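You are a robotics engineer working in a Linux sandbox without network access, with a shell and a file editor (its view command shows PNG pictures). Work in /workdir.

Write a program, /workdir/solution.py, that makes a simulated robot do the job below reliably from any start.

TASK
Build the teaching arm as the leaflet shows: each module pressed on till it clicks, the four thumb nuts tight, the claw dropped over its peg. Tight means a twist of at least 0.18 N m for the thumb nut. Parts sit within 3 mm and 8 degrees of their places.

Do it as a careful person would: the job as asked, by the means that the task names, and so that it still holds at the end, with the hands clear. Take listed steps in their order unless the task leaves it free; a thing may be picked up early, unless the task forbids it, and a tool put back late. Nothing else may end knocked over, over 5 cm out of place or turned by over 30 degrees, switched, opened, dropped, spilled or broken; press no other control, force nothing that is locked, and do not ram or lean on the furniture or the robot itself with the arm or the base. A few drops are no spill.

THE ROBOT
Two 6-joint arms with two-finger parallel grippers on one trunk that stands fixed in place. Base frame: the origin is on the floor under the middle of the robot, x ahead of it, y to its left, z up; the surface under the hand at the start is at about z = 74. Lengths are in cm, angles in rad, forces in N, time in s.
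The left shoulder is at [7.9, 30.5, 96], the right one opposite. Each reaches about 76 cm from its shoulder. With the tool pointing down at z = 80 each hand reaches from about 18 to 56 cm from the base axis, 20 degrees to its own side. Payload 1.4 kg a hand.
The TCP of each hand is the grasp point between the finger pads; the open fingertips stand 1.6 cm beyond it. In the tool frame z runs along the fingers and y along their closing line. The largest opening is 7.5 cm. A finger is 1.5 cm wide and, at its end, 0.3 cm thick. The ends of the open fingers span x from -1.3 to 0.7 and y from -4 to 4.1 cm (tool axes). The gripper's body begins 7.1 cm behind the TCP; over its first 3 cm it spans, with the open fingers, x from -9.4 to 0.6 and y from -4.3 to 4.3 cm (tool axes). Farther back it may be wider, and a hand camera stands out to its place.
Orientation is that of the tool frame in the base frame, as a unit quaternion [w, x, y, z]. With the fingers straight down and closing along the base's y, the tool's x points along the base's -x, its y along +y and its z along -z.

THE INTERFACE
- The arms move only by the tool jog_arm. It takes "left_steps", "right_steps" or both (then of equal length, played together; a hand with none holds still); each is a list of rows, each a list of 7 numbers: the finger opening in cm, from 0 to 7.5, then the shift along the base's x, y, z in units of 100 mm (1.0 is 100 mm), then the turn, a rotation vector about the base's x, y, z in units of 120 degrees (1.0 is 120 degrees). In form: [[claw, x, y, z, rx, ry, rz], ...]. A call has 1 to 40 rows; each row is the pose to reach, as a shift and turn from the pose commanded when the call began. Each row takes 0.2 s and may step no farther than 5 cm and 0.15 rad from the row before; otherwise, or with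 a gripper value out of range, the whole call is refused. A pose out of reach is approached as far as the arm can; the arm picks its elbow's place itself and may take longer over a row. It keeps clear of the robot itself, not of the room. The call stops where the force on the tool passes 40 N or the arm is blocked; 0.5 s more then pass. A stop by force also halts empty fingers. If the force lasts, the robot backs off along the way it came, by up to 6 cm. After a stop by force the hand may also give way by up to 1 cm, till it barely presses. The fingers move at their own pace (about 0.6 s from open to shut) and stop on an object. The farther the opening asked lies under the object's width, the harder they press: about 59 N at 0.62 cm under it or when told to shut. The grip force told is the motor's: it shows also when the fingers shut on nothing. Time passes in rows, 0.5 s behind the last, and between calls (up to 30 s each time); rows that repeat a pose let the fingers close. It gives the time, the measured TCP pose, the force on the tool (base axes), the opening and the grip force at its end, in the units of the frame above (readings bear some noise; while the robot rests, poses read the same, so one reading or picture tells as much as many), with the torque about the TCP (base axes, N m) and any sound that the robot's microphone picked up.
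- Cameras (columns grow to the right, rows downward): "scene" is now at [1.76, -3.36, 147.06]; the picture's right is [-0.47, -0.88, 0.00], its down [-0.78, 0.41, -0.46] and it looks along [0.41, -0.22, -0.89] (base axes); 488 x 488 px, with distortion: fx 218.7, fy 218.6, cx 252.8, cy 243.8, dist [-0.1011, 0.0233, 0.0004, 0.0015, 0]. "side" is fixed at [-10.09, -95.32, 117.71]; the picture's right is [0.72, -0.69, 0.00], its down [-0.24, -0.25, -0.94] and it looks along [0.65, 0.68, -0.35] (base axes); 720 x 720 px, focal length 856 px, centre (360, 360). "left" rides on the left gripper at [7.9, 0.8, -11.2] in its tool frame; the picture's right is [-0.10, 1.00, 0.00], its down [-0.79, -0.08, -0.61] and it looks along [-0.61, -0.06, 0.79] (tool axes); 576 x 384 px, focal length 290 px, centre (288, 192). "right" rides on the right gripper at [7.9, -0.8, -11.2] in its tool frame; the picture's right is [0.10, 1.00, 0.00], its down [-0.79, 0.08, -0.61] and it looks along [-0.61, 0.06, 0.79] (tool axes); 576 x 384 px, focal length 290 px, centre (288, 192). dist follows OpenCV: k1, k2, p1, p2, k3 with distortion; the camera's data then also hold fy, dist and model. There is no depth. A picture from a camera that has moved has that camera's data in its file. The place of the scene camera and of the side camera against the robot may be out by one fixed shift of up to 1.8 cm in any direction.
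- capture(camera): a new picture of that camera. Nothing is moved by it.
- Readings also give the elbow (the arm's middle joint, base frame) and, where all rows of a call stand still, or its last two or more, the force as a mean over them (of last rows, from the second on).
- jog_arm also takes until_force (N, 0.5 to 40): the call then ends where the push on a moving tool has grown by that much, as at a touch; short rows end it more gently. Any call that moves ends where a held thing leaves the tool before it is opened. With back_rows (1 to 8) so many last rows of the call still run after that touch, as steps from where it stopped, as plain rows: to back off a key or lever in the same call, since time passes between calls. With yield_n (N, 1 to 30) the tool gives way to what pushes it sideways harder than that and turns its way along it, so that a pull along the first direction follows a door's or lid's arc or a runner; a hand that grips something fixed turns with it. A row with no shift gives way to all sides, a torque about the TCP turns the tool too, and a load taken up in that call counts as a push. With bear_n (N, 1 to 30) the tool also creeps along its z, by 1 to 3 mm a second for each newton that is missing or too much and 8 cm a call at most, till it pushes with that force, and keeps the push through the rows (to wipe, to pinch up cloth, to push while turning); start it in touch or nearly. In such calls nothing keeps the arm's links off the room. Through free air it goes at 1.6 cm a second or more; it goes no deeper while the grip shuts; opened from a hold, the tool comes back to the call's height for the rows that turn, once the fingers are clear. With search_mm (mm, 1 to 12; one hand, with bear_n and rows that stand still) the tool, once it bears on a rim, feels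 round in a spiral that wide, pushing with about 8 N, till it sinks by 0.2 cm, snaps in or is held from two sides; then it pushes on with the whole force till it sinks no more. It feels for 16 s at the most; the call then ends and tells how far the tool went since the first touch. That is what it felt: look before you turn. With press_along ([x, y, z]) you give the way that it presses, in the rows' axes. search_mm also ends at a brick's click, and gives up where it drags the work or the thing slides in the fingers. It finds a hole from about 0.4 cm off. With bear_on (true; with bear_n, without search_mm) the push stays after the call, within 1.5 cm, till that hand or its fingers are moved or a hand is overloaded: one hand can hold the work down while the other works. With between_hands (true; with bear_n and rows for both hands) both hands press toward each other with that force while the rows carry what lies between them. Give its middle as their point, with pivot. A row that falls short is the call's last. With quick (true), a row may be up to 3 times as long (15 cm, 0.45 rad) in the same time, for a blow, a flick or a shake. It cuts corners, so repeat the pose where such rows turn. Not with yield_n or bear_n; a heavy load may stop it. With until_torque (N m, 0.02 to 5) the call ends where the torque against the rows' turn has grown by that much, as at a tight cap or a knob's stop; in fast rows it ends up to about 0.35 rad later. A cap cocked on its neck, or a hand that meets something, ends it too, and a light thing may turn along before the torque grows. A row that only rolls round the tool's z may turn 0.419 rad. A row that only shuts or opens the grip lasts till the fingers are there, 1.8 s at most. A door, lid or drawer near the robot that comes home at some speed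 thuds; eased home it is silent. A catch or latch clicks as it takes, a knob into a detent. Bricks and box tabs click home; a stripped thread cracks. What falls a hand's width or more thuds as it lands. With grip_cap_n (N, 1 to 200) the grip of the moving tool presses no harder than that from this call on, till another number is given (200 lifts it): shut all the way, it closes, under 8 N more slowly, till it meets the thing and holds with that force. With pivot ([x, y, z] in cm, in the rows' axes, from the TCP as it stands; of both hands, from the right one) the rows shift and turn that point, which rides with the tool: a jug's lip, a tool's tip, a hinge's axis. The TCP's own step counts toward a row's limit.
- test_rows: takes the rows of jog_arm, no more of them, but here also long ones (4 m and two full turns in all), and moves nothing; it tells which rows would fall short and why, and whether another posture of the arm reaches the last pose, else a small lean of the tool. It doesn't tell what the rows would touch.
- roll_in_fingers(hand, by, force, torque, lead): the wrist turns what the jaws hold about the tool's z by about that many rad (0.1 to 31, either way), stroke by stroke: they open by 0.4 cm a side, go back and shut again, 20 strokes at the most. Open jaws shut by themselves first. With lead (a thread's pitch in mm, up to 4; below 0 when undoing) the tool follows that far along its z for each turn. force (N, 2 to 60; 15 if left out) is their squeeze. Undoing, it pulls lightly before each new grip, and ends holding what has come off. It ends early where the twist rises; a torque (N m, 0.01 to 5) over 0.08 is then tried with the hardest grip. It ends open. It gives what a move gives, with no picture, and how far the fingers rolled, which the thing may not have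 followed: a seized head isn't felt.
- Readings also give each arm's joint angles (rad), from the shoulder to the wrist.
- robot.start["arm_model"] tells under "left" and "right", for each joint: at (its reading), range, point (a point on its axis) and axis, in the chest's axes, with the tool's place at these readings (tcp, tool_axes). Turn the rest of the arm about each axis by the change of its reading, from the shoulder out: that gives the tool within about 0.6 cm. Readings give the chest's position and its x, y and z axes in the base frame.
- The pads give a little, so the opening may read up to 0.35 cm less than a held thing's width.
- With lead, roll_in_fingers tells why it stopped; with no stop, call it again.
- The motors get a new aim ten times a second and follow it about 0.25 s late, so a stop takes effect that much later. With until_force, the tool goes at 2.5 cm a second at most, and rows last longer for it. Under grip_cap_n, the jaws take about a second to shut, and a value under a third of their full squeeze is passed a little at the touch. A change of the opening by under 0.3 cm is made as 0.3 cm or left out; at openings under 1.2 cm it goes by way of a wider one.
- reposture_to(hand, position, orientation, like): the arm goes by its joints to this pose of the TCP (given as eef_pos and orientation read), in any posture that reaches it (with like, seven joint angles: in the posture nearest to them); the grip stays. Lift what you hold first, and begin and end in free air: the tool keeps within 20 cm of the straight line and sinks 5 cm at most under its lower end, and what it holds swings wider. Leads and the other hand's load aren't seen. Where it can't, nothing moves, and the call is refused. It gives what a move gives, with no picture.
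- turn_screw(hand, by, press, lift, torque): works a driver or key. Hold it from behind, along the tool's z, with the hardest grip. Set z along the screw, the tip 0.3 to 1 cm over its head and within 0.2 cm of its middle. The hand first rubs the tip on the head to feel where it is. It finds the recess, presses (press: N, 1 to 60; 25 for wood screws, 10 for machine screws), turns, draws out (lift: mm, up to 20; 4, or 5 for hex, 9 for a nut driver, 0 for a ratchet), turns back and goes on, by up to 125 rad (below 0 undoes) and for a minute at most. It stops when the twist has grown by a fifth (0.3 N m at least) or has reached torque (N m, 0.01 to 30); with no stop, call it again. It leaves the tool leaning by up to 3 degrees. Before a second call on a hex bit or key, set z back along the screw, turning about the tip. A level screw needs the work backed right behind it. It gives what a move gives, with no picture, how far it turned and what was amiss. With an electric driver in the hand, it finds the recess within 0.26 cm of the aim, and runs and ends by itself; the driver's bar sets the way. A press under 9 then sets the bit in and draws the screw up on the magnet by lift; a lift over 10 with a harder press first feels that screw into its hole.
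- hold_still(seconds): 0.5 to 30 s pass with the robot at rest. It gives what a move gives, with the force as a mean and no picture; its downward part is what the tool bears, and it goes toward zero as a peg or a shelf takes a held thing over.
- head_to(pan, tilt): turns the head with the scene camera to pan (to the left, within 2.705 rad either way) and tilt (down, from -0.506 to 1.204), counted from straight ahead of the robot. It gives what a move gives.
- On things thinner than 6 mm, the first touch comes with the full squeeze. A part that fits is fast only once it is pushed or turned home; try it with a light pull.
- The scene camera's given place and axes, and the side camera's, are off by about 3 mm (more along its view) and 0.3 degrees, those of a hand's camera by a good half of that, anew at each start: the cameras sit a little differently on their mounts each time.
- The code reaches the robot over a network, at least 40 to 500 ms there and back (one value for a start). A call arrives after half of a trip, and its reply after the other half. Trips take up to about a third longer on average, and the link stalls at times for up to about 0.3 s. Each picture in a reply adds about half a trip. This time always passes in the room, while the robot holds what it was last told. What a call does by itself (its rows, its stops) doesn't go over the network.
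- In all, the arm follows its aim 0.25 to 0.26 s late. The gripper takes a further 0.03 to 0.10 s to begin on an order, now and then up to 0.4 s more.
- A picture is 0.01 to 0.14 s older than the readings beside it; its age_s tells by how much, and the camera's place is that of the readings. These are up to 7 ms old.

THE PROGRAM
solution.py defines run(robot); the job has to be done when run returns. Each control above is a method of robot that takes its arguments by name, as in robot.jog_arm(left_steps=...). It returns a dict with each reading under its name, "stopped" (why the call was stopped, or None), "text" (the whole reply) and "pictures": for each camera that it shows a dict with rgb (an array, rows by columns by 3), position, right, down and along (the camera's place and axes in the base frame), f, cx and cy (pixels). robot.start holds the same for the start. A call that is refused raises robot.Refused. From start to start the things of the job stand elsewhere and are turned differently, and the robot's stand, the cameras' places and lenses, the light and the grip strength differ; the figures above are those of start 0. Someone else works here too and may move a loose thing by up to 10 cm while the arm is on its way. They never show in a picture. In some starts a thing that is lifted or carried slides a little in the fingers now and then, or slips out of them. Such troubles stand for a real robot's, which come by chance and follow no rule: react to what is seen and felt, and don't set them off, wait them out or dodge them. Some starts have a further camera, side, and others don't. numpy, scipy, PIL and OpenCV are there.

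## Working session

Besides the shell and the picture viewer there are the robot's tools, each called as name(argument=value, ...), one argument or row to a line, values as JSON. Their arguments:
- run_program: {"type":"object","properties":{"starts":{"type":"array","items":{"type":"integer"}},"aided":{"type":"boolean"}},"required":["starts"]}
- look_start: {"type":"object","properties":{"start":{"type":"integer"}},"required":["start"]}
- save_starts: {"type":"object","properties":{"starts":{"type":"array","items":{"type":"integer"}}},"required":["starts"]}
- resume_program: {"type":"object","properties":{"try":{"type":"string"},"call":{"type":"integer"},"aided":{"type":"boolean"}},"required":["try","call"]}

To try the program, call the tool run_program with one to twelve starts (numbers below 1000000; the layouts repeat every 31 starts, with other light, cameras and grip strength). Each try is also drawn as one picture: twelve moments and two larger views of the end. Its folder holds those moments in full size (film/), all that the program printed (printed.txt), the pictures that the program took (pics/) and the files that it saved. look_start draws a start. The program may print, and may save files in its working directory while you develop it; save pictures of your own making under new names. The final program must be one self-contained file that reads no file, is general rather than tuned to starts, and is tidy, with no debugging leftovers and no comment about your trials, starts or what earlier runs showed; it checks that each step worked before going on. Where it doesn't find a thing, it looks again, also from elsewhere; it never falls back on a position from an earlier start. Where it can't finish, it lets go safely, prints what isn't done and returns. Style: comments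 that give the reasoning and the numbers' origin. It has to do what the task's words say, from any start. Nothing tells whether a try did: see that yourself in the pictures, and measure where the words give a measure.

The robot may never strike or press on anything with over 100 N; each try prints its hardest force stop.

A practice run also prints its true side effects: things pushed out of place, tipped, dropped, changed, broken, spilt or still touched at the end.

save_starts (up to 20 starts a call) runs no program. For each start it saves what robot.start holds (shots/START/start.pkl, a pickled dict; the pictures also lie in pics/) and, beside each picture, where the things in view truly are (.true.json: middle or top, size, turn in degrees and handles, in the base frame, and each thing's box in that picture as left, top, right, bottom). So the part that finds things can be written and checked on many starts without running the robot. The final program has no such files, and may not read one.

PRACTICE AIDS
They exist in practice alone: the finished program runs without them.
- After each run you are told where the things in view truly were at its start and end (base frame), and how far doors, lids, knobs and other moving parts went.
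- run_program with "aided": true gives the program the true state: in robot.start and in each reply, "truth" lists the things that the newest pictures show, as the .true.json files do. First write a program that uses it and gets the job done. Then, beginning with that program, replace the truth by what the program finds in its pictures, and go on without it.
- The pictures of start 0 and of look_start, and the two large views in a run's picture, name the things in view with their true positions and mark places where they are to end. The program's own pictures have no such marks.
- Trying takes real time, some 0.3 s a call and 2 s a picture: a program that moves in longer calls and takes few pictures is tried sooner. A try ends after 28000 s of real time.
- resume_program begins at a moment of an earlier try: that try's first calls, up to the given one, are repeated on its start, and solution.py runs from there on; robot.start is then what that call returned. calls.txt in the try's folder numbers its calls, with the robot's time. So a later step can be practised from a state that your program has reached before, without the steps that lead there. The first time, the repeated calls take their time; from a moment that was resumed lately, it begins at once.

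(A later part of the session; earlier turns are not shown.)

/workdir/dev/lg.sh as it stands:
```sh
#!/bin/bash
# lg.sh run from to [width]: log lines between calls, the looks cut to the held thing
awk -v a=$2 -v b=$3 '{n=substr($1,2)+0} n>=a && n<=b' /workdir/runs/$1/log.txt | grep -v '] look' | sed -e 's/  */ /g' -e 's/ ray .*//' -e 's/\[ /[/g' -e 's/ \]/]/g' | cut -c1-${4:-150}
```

resume_program(
  try="021_start47",
  call=228,
)

```text
start 47: the program ran to its end; ended at 548 s after 102 calls; force stops 0; side effects: none; picture: runs/025_start47/film.png
truly, at the start (base frame, cm): arm base middle [58.8, -0.5, 77.2], turned -90.0 degrees; battery pack middle [44.0, -9.1, 74.9], turned -94.0 degrees; spacer middle [53.9, 36.6, 76.7], turned -113.0 degrees; spacer middle [52.0, 32.0, 76.7], turned -113.0 degrees; spacer middle [50.0, 27.4, 76.7], turned -113.0 degrees; spacer middle [48.1, 22.8, 76.7], turned -113.0 degrees; deck plate middle [64.0, 22.2, 75.7], turned -87.0 degrees; claw middle [68.1, -32.1, 75.1], turned -105.0 degrees; control board middle [37.6, -22.0, 75.2], turned -135.0 degrees; radio module middle [52.7, -40.8, 75.0], turned -65.0 degrees; base servo middle [41.3, 13.9, 76.6], turned -82.0 degrees; thumb nut middle [48.8, 38.8, 75.4], turned -113.0 degrees; thumb nut middle [46.8, 34.2, 75.4], turned -113.0 degrees; thumb nut middle [44.9, 29.6, 75.4], turned -113.0 degrees; thumb nut middle [42.9, 25.0, 75.4], turned -113.0 degrees; turret disc middle [54.7, -18.9, 75.1], turned -70.0 degrees
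truly, at the end (base frame, cm): arm base middle [58.8, -0.5, 77.2], turned -90.0 degrees; battery pack middle [55.1, -7.3, 76.3], turned -90.0 degrees; spacer middle [55.2, -0.8, 77.3], turned -149.0 degrees; spacer middle [55.2, 8.2, 77.3], turned -150.0 degrees; spacer middle [62.5, -0.7, 77.3], turned -135.0 degrees; spacer middle [62.4, 8.2, 77.3], turned -120.0 degrees; deck plate middle [58.9, 3.7, 79.5], turned -90.0 degrees; claw middle [68.1, -32.1, 75.1], turned -105.0 degrees; control board middle [61.9, -7.2, 76.6], turned -90.0 degrees; radio module middle [61.9, -8.6, 78.1], turned -89.0 degrees; base servo middle [58.8, 3.7, 78.1], turned -90.0 degrees; thumb nut middle [48.8, 38.8, 75.4], turned -113.0 degrees; thumb nut middle [46.9, 34.2, 75.4], turned -113.0 degrees; thumb nut middle [45.0, 29.6, 75.4], turned -113.0 degrees; thumb nut middle [62.4, 8.3, 80.4], turned -118.0 degrees; turret disc middle [54.7, -18.9, 75.1], turned -70.0 degrees
```

```bash
cd /workdir/dev; ./lg.sh 025_start47 0 600 200 | head -70
```

```text
[0 356s] resume /workdir/runs/021_start47/j17_set.pkl 355.7 355.8
[0 356s] ===== strokes nut 1 left tilt 40 sweep 70 secs 213
[2 358s] nut 0.59 F [5.8 -2.3 -0.4] off (-2.83 1.43 2.93|0.3 1.0 -0.4) base [59.38 -1.45] -91.1 offset [0.07 -0.09 -0.11 -0.49 -0.18 -0.4]
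[6 363s] nut 0.59 F [-9.1 4.8 0.2] off (0.09 -0.13 0.22|-0.2 0.1 -0.2) base [59.35 -1.47] -91.0 offset [0.14 0.18 -0.19 -0.04 0.13 -0.3]
[7 366s] turned tq [-0.07 0.07 0.14] grip 19.6 2.42 F [-4.1 -0.2 0.2] off (0.06 0.20 -0.02|-0.7 0.1 0.8)
[9 369s] nut 0.57 F [-9.6 5. 1.1] off (0.02 0.06 -0.10|-0.2 0.0 -0.0) base [59.34 -1.49] -91.0 offset [0.19 0.09 0.14 -0.28 0.07 -0.3]
[10 372s] turned tq [-0.05 0.07 0.07] grip 25.0 2.46 F [-9.3 0.8 -1.3] off (0.14 0.16 -0.01|-0.5 0.2 1.0)
[12 374s] nut 0.56 F [-8.8 5.1 0.2] off (0.06 0.05 0.25|-0.1 0.1 -0.1) base [59.33 -1.52] -91.1 offset [0.16 0.14 -0.16 -0.02 0.03 -0.25]
[13 378s] turned tq [-0.05 0.04 0.12] grip 24.7 2.47 F [-5.8 0.4 -0.4] off (-0.03 0.30 -0.15|-0.2 0.3 1.0)
[15 380s] nut 0.53 F [-8.7 5.4 0.5] off (-0.02 -0.02 0.02|-0.1 -0.1 -0.1) base [59.33 -1.51] -91.2 offset [0.13 0.08 0.23 -0.37 -0.04 -0.23]
[16 383s] turned tq [-0.11 0.02 0.06] grip 20.1 2.41 F [-9.9 1.8 0.6] off (0.16 0.19 0.03|-0.8 0.4 1.0)
[18 386s] nut 0.52 F [-8.6 4.8 -0.6] off (0.04 0.02 0.02|-0.1 -0.0 0.2) base [59.34 -1.52] -91.1 offset [0.14 0.28 -0.27 0.03 -0.08 -0.24]
[19 390s] turned tq [-0.02 0.07 0.12] grip 24.8 2.44 F [-7.1 1.4 0.5] off (0.08 0.27 -0.04|-0.3 0.3 0.8)
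[21 392s] nut 0.50 F [-8.8 5.3 0.6] off (0.03 -0.02 0.03|-0.0 0.0 0.1) base [59.33 -1.51] -91.1 offset [0.14 0.11 -0. -0.11 -0.01 -0.09]
[22 395s] turned tq [-0.09 0.09 0.12] grip 25.3 2.46 F [-7.7 2. -0.6] off (0.11 0.17 0.02|-0.5 0.1 1.0)
[24 398s] nut 0.48 F [-9.5 4.6 1.] off (-0.01 -0.01 0.01|-0.1 -0.0 -0.1) base [59.35 -1.51] -91.1 offset [0.15 0.04 0.16 -0.23 0.03 -0.03]
[25 401s] turned tq [-0.07 -0.03 0.1] grip 20.1 2.42 F [-9.2 2.2 0.3] off (0.12 0.08 0.03|-0.4 0.2 0.5)
[27 404s] nut 0.46 F [-9.4 4.8 0.4] off (0.01 -0.02 0.10|0.1 0.1 -0.2) base [59.35 -1.52] -91.1 offset [0.15 0.06 0.03 -0.08 0.01 -0.05]
[28 407s] turned tq [0.01 0. 0.09] grip 18.9 2.42 F [-9.3 2. 0.5] off (0.07 0.23 0.03|-0.2 0.1 0.9)
[30 410s] nut 0.45 F [-8.3 4.1 0.4] off (0.01 -0.00 0.09|-0.1 -0.1 0.0) base [59.34 -1.51] -91.1 offset [0.18 -0.1 0.41 -0.34 0.01 -0.15]
[31 413s] turned tq [-0.07 0.1 0.1] grip 24.6 2.46 F [-8.6 1.1 0.2] off (0.08 0.22 -0.06|-0.4 0.3 0.7)
[33 415s] nut 0.42 F [-9.5 5. 0.4] off (-0.04 0.04 0.01|0.0 -0.1 0.2) base [59.35 -1.52] -91.1 offset [0.18 0.04 0.19 -0.24 0.01 -0.09]
[34 418s] turned tq [-0.02 0.07 0.08] grip 20.3 2.45 F [-5.4 0.5 0.8] off (0.15 0.14 0.02|-0.6 0.2 0.6)
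[36 421s] nut 0.40 F [-9.6 4.6 0.2] off (0.07 0.00 0.03|-0.1 0.2 -0.1) base [59.35 -1.52] -91.1 offset [0.21 0.11 -0.01 -0.08 0.15 0.01]
[37 424s] turned tq [-0.02 0.14 0.08] grip 20.5 2.44 F [-8.8 1.9 0.] off (0.01 0.33 -0.28|0.1 0.2 1.1)
[39 427s] nut 0.38 F [-9.5 5.4 0.7] off (-0.04 -0.06 0.07|-0.1 -0.3 -0.1) base [59.35 -1.53] -91.1 offset [0.17 -0.21 0.68 -0.58 0.03 -0.01]
[40 430s] turned tq [-0.04 0.01 0.06] grip 25.1 2.45 F [-9.2 1.9 -0.3] off (0.09 0.20 0.07|-0.3 0.2 0.7)
[42 432s] nut 0.36 F [-10. 4. 0.5] off (-0.08 0.02 0.01|0.0 0.0 -0.1) base [59.37 -1.51] -91.1 offset [0.23 0.08 0.05 -0.09 0.08 -0.01]
[43 436s] turned tq [-0.06 0.13 0.09] grip 25.5 2.46 F [0.2 -0.6 1.2] off (0.06 0.21 0.04|-0.4 0.7 0.9)
[45 438s] nut 0.35 F [-9.5 4.8 0.2] off (0.06 -0.01 0.13|-0.1 0.3 -0.1) base [59.38 -1.48] -91.1 offset [0.22 0.24 -0.34 0.15 0.09 -0.06]
[46 441s] turned tq [-0.03 0.1 0.1] grip 20.5 2.44 F [-8.6 2.1 0.] off (0.04 0.25 -0.20|-0.2 0.8 1.0)
[48 444s] nut 0.33 F [-7.9 4.6 0.6] off (0.13 -0.03 0.09|-0.1 -0.3 0.1) base [59.38 -1.5] -91.1 offset [0.15 -0.07 0.48 -0.51 -0.07 -0.06]
[49 447s] turned tq [0.03 0.02 0.06] grip 19.6 2.44 F [3.9 -1.5 0.9] off (0.03 0.24 -0.10|-0.4 -0.1 0.5)
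[51 450s] nut 0.31 F [-8.8 5.2 0.4] off (-0.04 -0.00 0.02|-0.1 -0.1 -0.1) base [59.38 -1.48] -91.1 offset [0.18 -0.18 0.7 -0.49 0.07 0.01]
[52 453s] turned tq [0.01 0.1 0.1] grip 25.6 2.46 F [-1.6 -2.1 -0.3] off (0.06 0.22 -0.09|-0.5 0.3 0.7)
[54 456s] nut 0.29 F [-8. 5.2 -0.2] off (0.02 0.10 0.01|-0.1 0.0 -0.1) base [59.36 -1.5] -91.0 offset [0.17 0.04 0.19 -0.13 0.06 -0.07]
[55 459s] turned tq [-0.05 0.1 0.08] grip 20.0 2.42 F [-9.3 1.5 -0.3] off (0.10 0.20 0.01|-0.5 0.2 0.6)
[57 461s] nut 0.27 F [-5.2 3.2 0.7] off (-0.08 -0.07 0.05|-0.0 -0.1 -0.1) base [59.35 -1.5] -91.1 offset [0.14 0.14 -0.06 0.02 0.02 -0.1]
[58 465s] turned tq [-0.08 0.09 0.11] grip 19.2 2.42 F [-7.5 2.2 0.7] off (0.10 0.20 0.05|-0.4 0.5 0.9)
[60 468s] nut 0.26 F [-8.7 4.4 0.6] off (-0.00 0.03 -0.06|-0.0 0.0 0.1) base [59.37 -1.48] -91.1 offset [0.22 0.39 -0.55 0.31 0.05 -0.1]
[61 471s] turned tq [-0.05 0.07 0.09] grip 25.9 2.46 F [-0.4 -1.6 0.6] off (0.13 0.13 0.09|-0.5 0.6 0.8)
[63 474s] nut 0.24 F [-8.9 4.6 0.7] off (0.03 -0.01 0.09|-0.1 0.3 -0.1) base [59.38 -1.47] -91.1 offset [0.19 0.34 -0.58 0.35 0.07 -0.05]
[64 477s] turned tq [-0.03 -0.02 0.09] grip 25.4 2.47 F [-10.2 2.2 0.] off (-0.02 0.29 -0.22|0.0 0.5 0.6)
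[66 480s] nut 0.22 F [-9.3 5.4 0.9] off (0.11 0.01 0.19|-0.1 0.0 -0.1) base [59.38 -1.47] -91.1 offset [0.14 0.03 0.14 -0.22 -0.04 -0.05]
[67 483s] turned tq [-0.06 0.15 0.11] grip 21.0 2.44 F [-8.7 1.2 0.7] off (0.02 0.23 -0.23|0.1 0.2 1.2)
[69 485s] nut 0.20 F [-8.4 4.8 0.9] off (0.06 -0.09 0.08|-0.1 -0.0 -0.1) base [59.37 -1.48] -91.1 offset [0.1 -0.12 0.64 -0.57 -0.1 -0.08]
[70 489s] turned tq [0.04 0.07 0.07] grip 19.6 2.44 F [3.6 -1.2 3.4] off (0.10 0.17 -0.01|-0.6 -0.1 0.5)
[72 491s] nut 0.18 F [-10. 5.4 0.2] off (-0.13 0.02 -0.07|-0.0 -0.1 -0.3) base [59.39 -1.43] -91.1 offset [0.13 -0.26 0.95 -0.71 -0.15 -0.08]
[73 494s] turned tq [-0.03 0.1 0.09] grip 25.2 2.46 F [-7. 0.8 0.3] off (0.07 0.18 -0.07|-0.5 0.5 1.0)
[75 497s] nut 0.16 F [-10.9 4.6 1.] off (0.07 -0.00 0.07|0.0 -0.0 0.0) base [59.37 -1.48] -91.0 offset [0.1 0.25 -0.22 0.06 -0.2 -0.19]
[76 500s] turned tq [-0.04 0.15 0.11] grip 19.9 2.42 F [-9.9 0.2 0.] off (0.05 0.23 -0.08|-0.5 0.4 1.3)
[78 503s] nut 0.15 F [-7.7 4.3 0.1] off (-0.01 -0.01 0.05|0.0 0.3 0.2) base [59.38 -1.48] -91.0 offset [0.15 0.09 0.12 -0.13 -0.11 -0.16]
[79 506s] turned tq [-0.05 0.05 0.07] grip 19.8 2.42 F [-8.8 1.7 0.1] off (-0.01 0.27 -0.14|-0.1 0.1 0.9)
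[81 509s] nut 0.13 F [-9.4 4.5 0.4] off (0.09 0.04 0.04|0.1 0.0 -0.1) base [59.38 -1.46] -91.0 offset [0.15 -0.28 0.98 -0.87 -0.08 0.01]
[82 512s] turned tq [-0.01 0.08 0.09] grip 25.0 2.45 F [-9.2 1.2 -1.1] off (0.08 0.15 -0.05|-0.4 -0.1 0.8)
[84 515s] nut 0.11 F [-7.5 4.6 0.8] off (-0.06 0.03 -0.03|-0.0 -0.0 0.0) base [59.36 -1.48] -91.0 offset [0.11 -0.35 1.11 -0.9 -0.11 -0.11]
[85 518s] turned tq [-0.04 0.09 0.09] grip 19.7 2.45 F [-0.3 -0.4 0.8] off (0.08 0.19 0.02|-0.4 -0.1 0.9)
[87 520s] nut 0.10 F [-4.2 2.8 0.1] off (0.02 -0.00 0.03|-0.1 -0.2 0.1) base [59.37 -1.48] -91.0 offset [0.15 -0.2 0.75 -0.72 -0.06 -0.06]
[88 524s] turned tq [-0.1 0.16 0.13] grip 20.6 2.42 F [-9.4 1.9 0.] off (0.08 0.21 -0.05|-0.4 0.1 0.9)
[90 526s] nut 0.07 F [-8.1 3.6 0.9] off (-0.08 -0.04 -0.01|-0.0 -0.1 0.2) base [59.35 -1.46] -91.0 offset [0.15 -0.1 0.52 -0.5 -0.01 -0.03]
[91 530s] turned tq [0.02 0.02 0.07] grip 20.0 2.45 F [-9.5 1.8 0.2] off (0.10 0.22 -0.01|-0.4 0.2 0.6)
[93 532s] nut 0.05 F [-3.6 2.1 0.] off (0.06 -0.03 0.05|-0.0 -0.1 -0.2) base [59.36 -1.46] -91.0 offset [0.21 0.06 0.17 -0.36 0.1 0.13]
[94 536s] turned tq [-0.06 0.06 0.1] grip 24.9 2.46 F [-4.3 0.5 -1.] off (0.05 0.22 -0.06|-0.4 -0.1 0.8)
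[96 538s] nut 0.04 F [-9.1 5.1 -0.2] off (-0.10 0.07 -0.05|-0.0 0.1 -0.1) base [59.37 -1.45] -91.0 offset [0.22 0.04 0.21 -0.25 0.09 0.01]
[97 541s] turned tq [-0.02 0.02 0.2] grip 22.2 2.46 F [-7.1 -0.2 0.5] off (0.14 0.13 -0.04|-0.5 0.4 1.4)
[99 543s] nut 0.02 F [-2.9 1.5 0.5] off (0.25 -0.08 0.15|-0.1 -0.2 -0.0) base [59.36 -1.42] -90.8 offset [0.18 0.28 -0.36 0.05 0. -0.05]
[100 545s] turned tq [-0.06 0.07 0.36] grip 29.7 2.4 F [7.6 -4. 0.6] off (0.22 0.09 0.03|-0.9 -0.4 1.7)
[100 545s] prove 40 [0.36] 29.7
[102 548s] nut 0.02 F [1. 0.1 -1.4] off (-1.98 0.88 2.27|-0.8 -0.4 1.6) base [59.39 -1.44] -90.9 offset [0.15 0.03 0.3 -0.31 0.01 -0.1]
[102 548s] real 481 cpu 10
```

```bash
cd /workdir/runs; grep -l "left the tool" */log.txt; grep -h -B4 -A12 "left the tool" 018_start24/log.txt 020_start32/log.txt | grep -v '] look' | cut -c1-220 | head -50; grep -c SLID */log.txt | grep -v ':0'
```

```text
020_start32/log.txt
020_start34/log.txt
020_start47/log.txt
020_start48/log.txt
020_start49/log.txt
024_start47/log.txt
[47 81s]   approach (0.38 -0.09 -1.99|0.2 0.1 0.2) moved (0.00 -0.00 -0.00|-0.0 -0.0 -0.0)
[48 84s]   gripped 5.51 58.1 [-1.1 -0.6  1. ] (-0.32 0.03 -0.02|-0.2 0.5 0.1)
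[50 86s]   lifted (-0.07 -0.00 -0.00|0.0 0.2 -0.0) 0.82 5.51
[51 90s]    HEARD None stopped in row 8 (right hand): the held thing left the tool; the commanded pose is now the measured one
[51 90s] SETBACK battery stopped in row 8 (right hand): the held thing left the tool; the commanded pose is now the measured one | fit:2237 set_on:2214 bring:2018 travel:1435 jog:983
[52 91s] SEEK battery [ 46.31 -28.54  74.  ]
[54 92s]    guess battery 0.28 [ 41.42 -29.14  73.99] -88
[54 92s]    find battery 0.96 (array([ 41.2, -29.4,  74. ]), 0)
[54 92s]    guess battery 0.77 [ 41.21 -29.41  74.  ] 1
[54 92s] ===== battery right 90 0 cost 1.1 7.5 7.0
[56 99s]   approach (0.34 -0.19 -4.54|-0.5 -0.4 0.6) moved (0.01 0.01 0.00|-0.2 -0.0 0.0)
[58 102s]   approach (0.03 0.03 -2.21|-0.2 -0.1 -0.3) moved (0.01 -0.00 0.00|-0.4 0.0 -0.0)
020_start31/log.txt:1
020_start32/log.txt:2
020_start34/log.txt:4
020_start41/log.txt:2
020_start47/log.txt:3
020_start48/log.txt:4
020_start49/log.txt:6
020_start53/log.txt:3
```

```bash
cd /workdir; cat src/c_vision.py; cat dev/t_off.py
```

```text
# ---------------------------------------------------------------- pictures

def colour_features(rgb):
    """Log red/green, log blue/green and log brightness: light and colour cast only shift them."""
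    log = np.log(np.asarray(rgb, 'f4') + 10)
    return np.stack([log[..., 0] - log[..., 1], log[..., 2] - log[..., 1], log.mean(-1)], -1)


# Each colour's features less the table's, as they spread in hand pictures of the kit:
# three means, three standard deviations and the correlations 0-1, 0-2 and 1-2.
COLOURS = np.array([
    (0, 0, 0, .5, .5, .8, 0, 0, 0),                                 # anything
    (-.003, .003, -.061, .026, .025, .182, -.05, .09, -.11),        # table
    (.121, -.064, -1.161, .054, .055, .268, -.62, .40, -.44),       # black
    (.153, -.089, -.493, .026, .027, .167, -.08, -.03, .01),        # slate
    (.141, -.080, -.562, .033, .034, .281, -.36, .24, -.33),        # grey
    (.186, -.175, .240, .028, .026, .197, -.12, -.09, -.06),        # white
    (.755, -.656, -.277, .141, .160, .288, -.53, -.32, .17),        # orange
    (.350, -.898, -.329, .087, .120, .289, -.12, -.12, .15),        # gold
    (-.357, -.561, -.570, .283, .104, .253, -.23, .43, -.16),       # green
    (1.174, -.023, -.882, .137, .089, .277, -.01, -.09, -.04),      # red
    (-.249, .392, -.504, .139, .110, .345, -.51, .41, -.35),        # blue
    (.167, -.139, .048, .036, .041, .195, -.59, .14, -.21),         # aluminium
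    (.065, -.021, -.505, .067, .054, .232, -.80, -.24, .21),        # steel
    (.110, -.080, -.250, .060, .060, .330, -.80, .20, -.20),        # what mirrors its surroundings
    (.164, -.119, -.783, .031, .033, .215, -.30, .24, -.26),        # finger
])
TINT = COLOURS[:, :3].astype('f4')
WHITEN = np.array([np.linalg.cholesky(np.linalg.inv(
    np.outer(row[:3], row[:3]) * [[1, row[3], row[4]], [row[3], 1, row[5]], [row[4], row[5], 1]]))
    for row in COLOURS[:, 3:]], 'f4')


def misfit(features, colour):
    z = np.einsum('...i,...ij->...j', features - TINT[colour], WHITEN[colour])
    return (z * z).sum(-1)


def likeness(features, colour):
    """Log likelihood of a colour: zero at four standard deviations, long-tailed for shadows."""
    z = (features - TINT[colour]) @ WHITEN[colour]
    return (6 - 5 * np.log1p((z * z).sum(-1) / 7)).astype('f4')


class View:
    """One hand-camera picture, its colours taken relative to the blue of the table."""

    def __init__(self, picture, table_tint):
        self.rgb = picture['rgb'].astype('f4')
        self.size = np.array(self.rgb.shape[1::-1])
        self.focal = picture['f']
        self.centre = np.array([picture['cx'], picture['cy']]) - .5
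        axes = np.array([picture['right'], picture['down'], picture['along']]).T
        self.reported = pose(picture['position'], nearest_rotation(axes))
        self.features = colour_features(cv2.GaussianBlur(self.rgb, (0, 0), .6)) - table_tint

    def project(self, points):
        return points[..., :2] / np.maximum(points[..., 2:], .5) * self.focal + self.centre

    def rays(self, pixels):
        flat = (pixels.reshape(-1, 2) - self.centre) / self.focal
        return np.c_[flat, np.ones(len(flat))]

    def inside(self, pixels, margin=0):
        return ((pixels >= margin) & (pixels < self.size - 1 - margin)).all(-1)


def sample(image, pixels):
    return cv2.remap(image, pixels.astype('f4'), None, cv2.INTER_LINEAR,
                     borderMode=cv2.BORDER_REPLICATE)


class Edges:
    """The visible edge points of one shape, each with up to three steps in the picture near it."""

    def __init__(self, view, items, k, table, reach):
        self.view, self.count = view, 0
        shape, T = items[k]
        eye = -T[:3, 3] @ T[:3, :3]
        spacing = 4 * max(np.linalg.norm(eye - shape.middle), 8) / view.focal
        points, directions = shape.outline(eye, spacing)
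        seen = move(T, points)
        pixels = view.project(seen)
        tangent = view.project(move(T, points + .02 * directions)) - pixels
        keep = (seen[:, 2] > 3) & view.inside(pixels, 4)
        keep &= np.linalg.norm(tangent, axis=1) * seen[:, 2] > .005 * view.focal
        if keep.sum() < 6:
            return
        points, z, pixels, tangent = points[keep], seen[keep, 2:], pixels[keep], unit(tangent[keep])
        normal = tangent[:, ::-1] * [1, -1]

        # Rays to both sides of each point tell whether it shows, and between which colours.
        beside = pixels[:, None] + np.array([[-2.2], [-.4], [.4], [2.2]]) * normal[:, None]
        depth, colour, facing, item = (a.reshape(len(z), 4, *a.shape[1:])
                                       for a in cast(items, view.rays(beside), table))
        left, right = colour[:, 1], colour[:, 2]
        keep = (depth[:, 1:3] > z - .25).all(1)
        keep &= ((item[:, 1:3] == k) & (depth[:, 1:3] < z + .35)).any(1)
        keep &= ~((item != k) & (depth < z - .3)).any(1)
        keep &= (left != right) | ((facing[:, 1] * facing[:, 2]).sum(1) < .8)
        if keep.sum() < 6:
            return
        self.points, self.pixels, self.normal = points[keep], pixels[keep], normal[keep]
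        self.count = len(self.points)
        left, right, colour = left[keep], right[keep], colour[keep]
        vague = np.isin([left, right], (ANY, STEEL, MIRROR)).any(0)
        narrow = (colour[:, 0] != left) | (colour[:, 3] != right)
        self.trust = (np.where(left == right, .25, 1) * np.where(narrow, .4, 1)
                      * np.where(vague, .5, 1))
        self._match(tangent[keep], left, right, vague, reach)

    def _match(self, tangent, left, right, vague, reach):
        """Scores every step along each normal by its strength and the colours to its sides."""
        offsets = np.arange(-reach - 2, reach + 2.1, .5)
        line = self.pixels[:, None] + offsets[:, None] * self.normal[:, None]
        profile = sum(sample(self.view.rgb, line + s * tangent[:, None]) for s in (-1.2, 0, 1.2))
        rise = (profile[:, 5:-3] - profile[:, 3:-5]) / 3
        strength = np.sqrt(rise.mean(-1) ** 2 + .5 * rise.var(-1))
        features = sample(self.view.features, line)
        fit = 1 / (1 + (misfit(features[:, :-8], left[:, None]) / 45) ** 2)
        fit /= 1 + (misfit(features[:, 8:], right[:, None]) / 45) ** 2
        weight = np.array([2, 2, 1.])
        wanted = (TINT[right] - TINT[left]) * weight
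        got = (features[:, 7:-1] - features[:, 1:-7]) * weight
        agreement = np.clip(.2 + 1.3 * (unit(got) * unit(wanted)[:, None]).sum(-1), 0, 1)
        distinct = ~vague & (np.linalg.norm(wanted, axis=1) > .3)
        score = fit * np.where(distinct[:, None], agreement, .6) / (1 + (8 / (strength + .1)) ** 2)
        before, at, after = strength[:, :-2], strength[:, 1:-1], strength[:, 2:]
        score = score[:, 1:-1] * ((at >= before) & (at > after))
        vertex = np.clip(.5 * (before - after) / np.minimum(before - 2 * at + after, -1e-6), -1, 1)
        best = np.argsort(-score, 1)[:, :3]
        self.weights = np.take_along_axis(score, best, 1)
        self.offsets = np.take_along_axis(offsets[5:-5] + .5 * vertex, best, 1)

    def system(self, T, blur):
        """Residuals, weights and slopes for a step of the shape, given as T in camera axes."""
        seen = move(T, self.points)
        shift = ((self.view.project(seen) - self.pixels) * self.normal).sum(1)
        residuals = self.offsets - shift[:, None]
        weights = self.weights * np.exp(-.5 * (residuals / blur) ** 2)
        total = weights.sum(1)
        self.hit = total / (total + .15)
        lateral = self.normal * self.view.focal / seen[:, 2:]
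        slope = np.c_[lateral, -(lateral * seen[:, :2]).sum(1) / seen[:, 2]]
        return ((weights * residuals).sum(1) / (total + 1e-12), self.hit * self.trust,
                np.c_[slope, np.cross(seen - T[:3, 3], slope)])

    def support(self):
        """The share of the expected edges that the picture bears out."""
        return self.hit @ self.trust / self.trust.sum()


class Evidence:
    """How much better each colour explains each pixel than what is known to be there."""

    CELL = 2

    def __init__(self, view, camera, items):
        self.view, self.camera, self.to_camera = view, camera, inv(camera)
        width, height = view.size
        self.pixels = np.stack(np.meshgrid(np.arange(0, width, self.CELL),
                                           np.arange(0, height, self.CELL)), -1)
        features = view.features[::self.CELL, ::self.CELL]
        self.like = np.stack([likeness(features, c) for c in range(len(TINT))])
        self.like[ANY] = 0
        # Beyond the table's rim anything may show, so nothing counts there.
        blue = cv2.morphologyEx((self.like[TABLE] > 2).astype('u1'), cv2.MORPH_OPEN,
                                np.ones((5, 5)))
        self.on_table = np.zeros_like(blue)
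        if blue.any():
            cv2.fillConvexPoly(self.on_table, cv2.convexHull(cv2.findNonZero(blue)), 1)
        self.back = np.maximum(self.like[TABLE], 0)
        self.depth = np.full(self.back.shape, np.inf)
        self.explain(items)

    def explain(self, items):
        """Takes known things (shape, pose in the base frame) out of the running."""
        depth, colour, _, item = (a.reshape(self.back.shape + a.shape[1:]) for a in cast(
            [(s, self.to_camera @ T) for s, T in items], self.view.rays(self.pixels),
            self.to_camera @ pose(UP * TABLE_Z)))
        for c in np.unique(colour[item >= 0]):
            covered = (colour == c) & (item >= 0)
            grown = cv2.dilate(covered.astype('u1'), np.ones((3, 3))) > 0
            self.back[grown] = np.maximum(self.back, self.like[WHITE if c == ANY else c])[grown]
        self.depth = np.minimum(self.depth, np.where(item >= 0, depth, np.inf))

    def score(self, shape, poses, thinning=1):
        """Per pose: the gain summed over the surface (cm2), the area that shows, that in all."""
        places, normals, colours, areas = (a[::thinning] for a in shape.skin())
        seen = (self.to_camera @ poses).astype('f4')
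        eyes = -(seen[:, None, :3, 3] @ seen[:, :3, :3])[:, 0]
        facing = thinning * areas * np.maximum(unit(eyes - shape.middle) @ normals.T, 0)
        x, y, z = np.moveaxis(seen[:, :3, :3] @ places.T.astype('f4') + seen[:, :3, 3:], 1, 0)
        scale = self.view.focal / self.CELL / np.maximum(z, 1)
        u = (x * scale + (self.view.centre[0] / self.CELL + .5)).astype(int)
        v = (y * scale + (self.view.centre[1] / self.CELL + .5)).astype(int)
        rows, columns = self.back.shape
        inside = (u > 0) & (u < columns) & (v > 0) & (v < rows) & (z > 3)
        cell = (v * columns + u) * inside
        weight = facing * (inside & (self.depth.take(cell) > z - .5) & (colours != ANY))
        gain = self.like.take(cell + colours * self.back.size) - self.back.take(cell)
        return (np.clip(gain, -3, 3) * weight).sum(1), weight.sum(1), facing.sum(1)

    def spots(self, shape, height):
        """Places at this height where some colour of the shape lies unexplained."""
        _, _, colours, areas = shape.skin()
        main = [c for c in set(colours) - {ANY} if areas[colours == c].sum() > .12 * areas.sum()]
        free = (self.like[main].max(0) - self.back > 1.5) & (self.on_table > 0)
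        free = cv2.morphologyEx(free.astype('u1'), cv2.MORPH_OPEN, np.ones((2, 2))) > 0
        rays = self.view.rays(self.pixels[free]) @ self.camera[:3, :3].T
        rays = rays[rays[:, 2] < -.2]
        return self.camera[:3, 3] + rays * (height - self.camera[2, 3]) / rays[:, 2:]
from tools import *
for s in map(int,sys.argv[1:]):
    W=undump(f'/workdir/dev/W{s}.pkl'); whim=lambda n:np.zeros(n); out=[]; t0=time.time()
    for part in PARTS:
        thing=W[part.name]; target=W[part.host].pose@part.seat; thing.found=True
        plan=plan_move(W,part,thing.pose,target,True,whim); cost=plan.cost if plan else np.inf
        txt=f'{part.name}:'+(f'{plan.arm.side[0]}{round(plan.grip.tilt/DEG)}/{cost:.1f}' if plan else '-')
        if cost>1.6:
            so=plan_stopover(W,part,thing.pose,target,whim); txt+=f' so({round(so[2].grip.tilt/DEG)},{round(so[2].grip.skew/DEG)}){so[0]:.1f}' if so else ' so NONE'
        if W['stand'].parent is thing: W['stand'].attach(None)
        thing.rest_on(W[part.host],part.seat,spread6(.07,.1,.7,1.5))
        if part.kind=='nut':
            try: a,p=plan_strokes(W,thing,target[:3,3],3.7,None); bad=len(p)<20; txt+=f' t{round(180-lean_of(p[0])/DEG)} sw{5*len(p)-5}'
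            except Setback as e: txt+=str(e); bad=1
        if cost>1.6 or part.kind=='nut' and bad: out.append(txt)
    print(s,f'{time.time()-t0:.0f}s','; '.join(out),flush=True)
```

```bash
cd /workdir/runs; grep -B3 "left the tool" 020_start{34,47,48,49}/log.txt | grep -v '] look' | cut -c1-230 | head -50; grep -n -i "servo" 018_start24/log.txt | grep -v '] look' | head -12 | cut -c1-220; cat 018_start24/printed.txt | head
```

```text
020_start34/log.txt-[247 406s]   nut (0.02 -0.01 0.56|-0.0 0.0 15.0) tq [ 0.03  0.08 -0.06] grip 0.0 3.88 F [ 7.  -3.6  0. ] off (-2.02 1.35 3.56|0.1 0.7 -0.4)
020_start34/log.txt-[249 409s]   nut (0.01 -0.02 0.58|0.1 -0.1 15.0) tq [-0.02  0.06 -0.04] grip 0.1 3.88 F [-6.4  4.7  1.3] off (0.29 -0.09 0.41|-0.4 -0.4 0.0)
020_start34/log.txt:[250 413s]    HEARD None stopped in row 15 (left hand): the held thing left the tool; the commanded pose is now the measured one
020_start34/log.txt:[250 413s] SETBACK nut 1 stopped in row 15 (left hand): the held thing left the tool; the commanded pose is now the measured one | fit:2240 tighten:2224 run:1977 stroke:1953 jog:983
--
020_start47/log.txt-[240 387s]   nut (0.01 0.01 0.57|0.4 -0.2 -15.0) tq [ 0.    0.06 -0.07] grip 0.0 3.69 F [-0.5  0.7  1.6] off (-3.28 1.25 3.03|0.2 0.3 -0.5)
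020_start47/log.txt-[242 389s]   nut (0.01 0.00 0.57|0.5 -0.1 -15.0) tq [-0.01 -0.01 -0.03] grip 0.1 3.69 F [-6.1  2.1  1.1] off (0.07 -0.03 0.08|-0.1 -0.3 0.2)
020_start47/log.txt:[243 397s]    HEARD None stopped in row 23 (left hand): the held thing left the tool; the commanded pose is now the measured one
020_start47/log.txt:[243 397s] SETBACK nut 1 stopped in row 23 (left hand): the held thing left the tool; the commanded pose is now the measured one | fit:2240 tighten:2224 run:1977 stroke:1953 jog:983
--
020_start47/log.txt-[266 455s]   nut (0.01 -0.01 0.55|0.6 -0.1 -15.0) tq [ 0.    0.03 -0.05] grip 0.0 3.66 F [-4.8  1.7  2.6] off (-3.38 1.42 3.00|0.4 0.3 -0.4)
020_start47/log.txt-[268 457s]   nut (0.01 -0.01 0.54|0.7 -0.1 -15.0) tq [-0.02 -0.1  -0.06] grip 0.0 3.66 F [-6.5  3.   0.7] off (0.24 0.07 -0.04|0.1 -0.6 0.3)
020_start47/log.txt:[269 462s]    HEARD None stopped in row 11 (left hand): the held thing left the tool; the commanded pose is now the measured one
020_start47/log.txt:[269 462s] SETBACK nut 1 stopped in row 11 (left hand): the held thing left the tool; the commanded pose is now the measured one | fit:2240 tighten:2224 run:1977 stroke:1953 jog:983
--
020_start48/log.txt-[202 312s]    find base 0.08 (array([53.9, 14.8, 74. ]), 0)
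020_start48/log.txt-[202 312s] SETBACK nut 1 the base is not where it was | fit:2240 tighten:2224 run:1978 see:1938 confirm:1136
020_start48/log.txt-[202 312s] SEEK base [55.94 -3.74 74.  ]
020_start48/log.txt:[203 316s]    HEARD None stopped in row 11 (left hand): the held thing left the tool; the commanded pose is now the measured one
020_start48/log.txt:[203 316s] SETBACK nut 1 stopped in row 11 (left hand): the held thing left the tool; the commanded pose is now the measured one | fit:2235 seek:2071 view_of:2026 bring:2017 park:2012 travel:1435 jog:983
--
020_start48/log.txt-[221 369s] SETBACK nut 1 the arm cannot reach that far | fit:2240 tighten:2224 run:1977 stroke:1953 rows_for:1006
020_start48/log.txt-[221 369s] SETBACK nut 1 the arm cannot reach that far | fit:2232 free_hands:2180 let_go:1736 rows_for:1006
020_start48/log.txt-[221 369s] SETBACK nut 1 the arm cannot reach that far | fit:2232 free_hands:2180 let_go:1736 rows_for:1006
020_start48/log.txt:[222 375s]    HEARD thud stopped in row 21 (left hand): the held thing left the tool; the commanded pose is now the measured one
--
020_start49/log.txt-[324 605s] SETBACK nut 2 the arm cannot reach that far | fit:2232 free_hands:2180 let_go:1736 rows_for:1006
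020_start49/log.txt-[324 605s] SETBACK nut 2 the arm cannot reach that far | fit:2232 free_hands:2180 let_go:1736 rows_for:1006
020_start49/log.txt-[324 605s] SETBACK nut 2 the arm cannot reach that far | fit:2232 free_hands:2180 let_go:1736 rows_for:1006
020_start49/log.txt:[325 608s]    HEARD None stopped in row 8 (left hand): the held thing left the tool; the commanded pose is now the measured one
23:[20 27s] survey {'base': (0, 0.83), 'leaflet': (1.0, 0.0), 'tray': (0.67, 0.87), 'deck': (0.92, 0.78), 'board': (0.26, 0.78), 'battery': (0.93, 0.82), 'radio': (0.15, 0.8), 'disc': (0.79, 0.85), 'forearm': (0.54, 0.78
```

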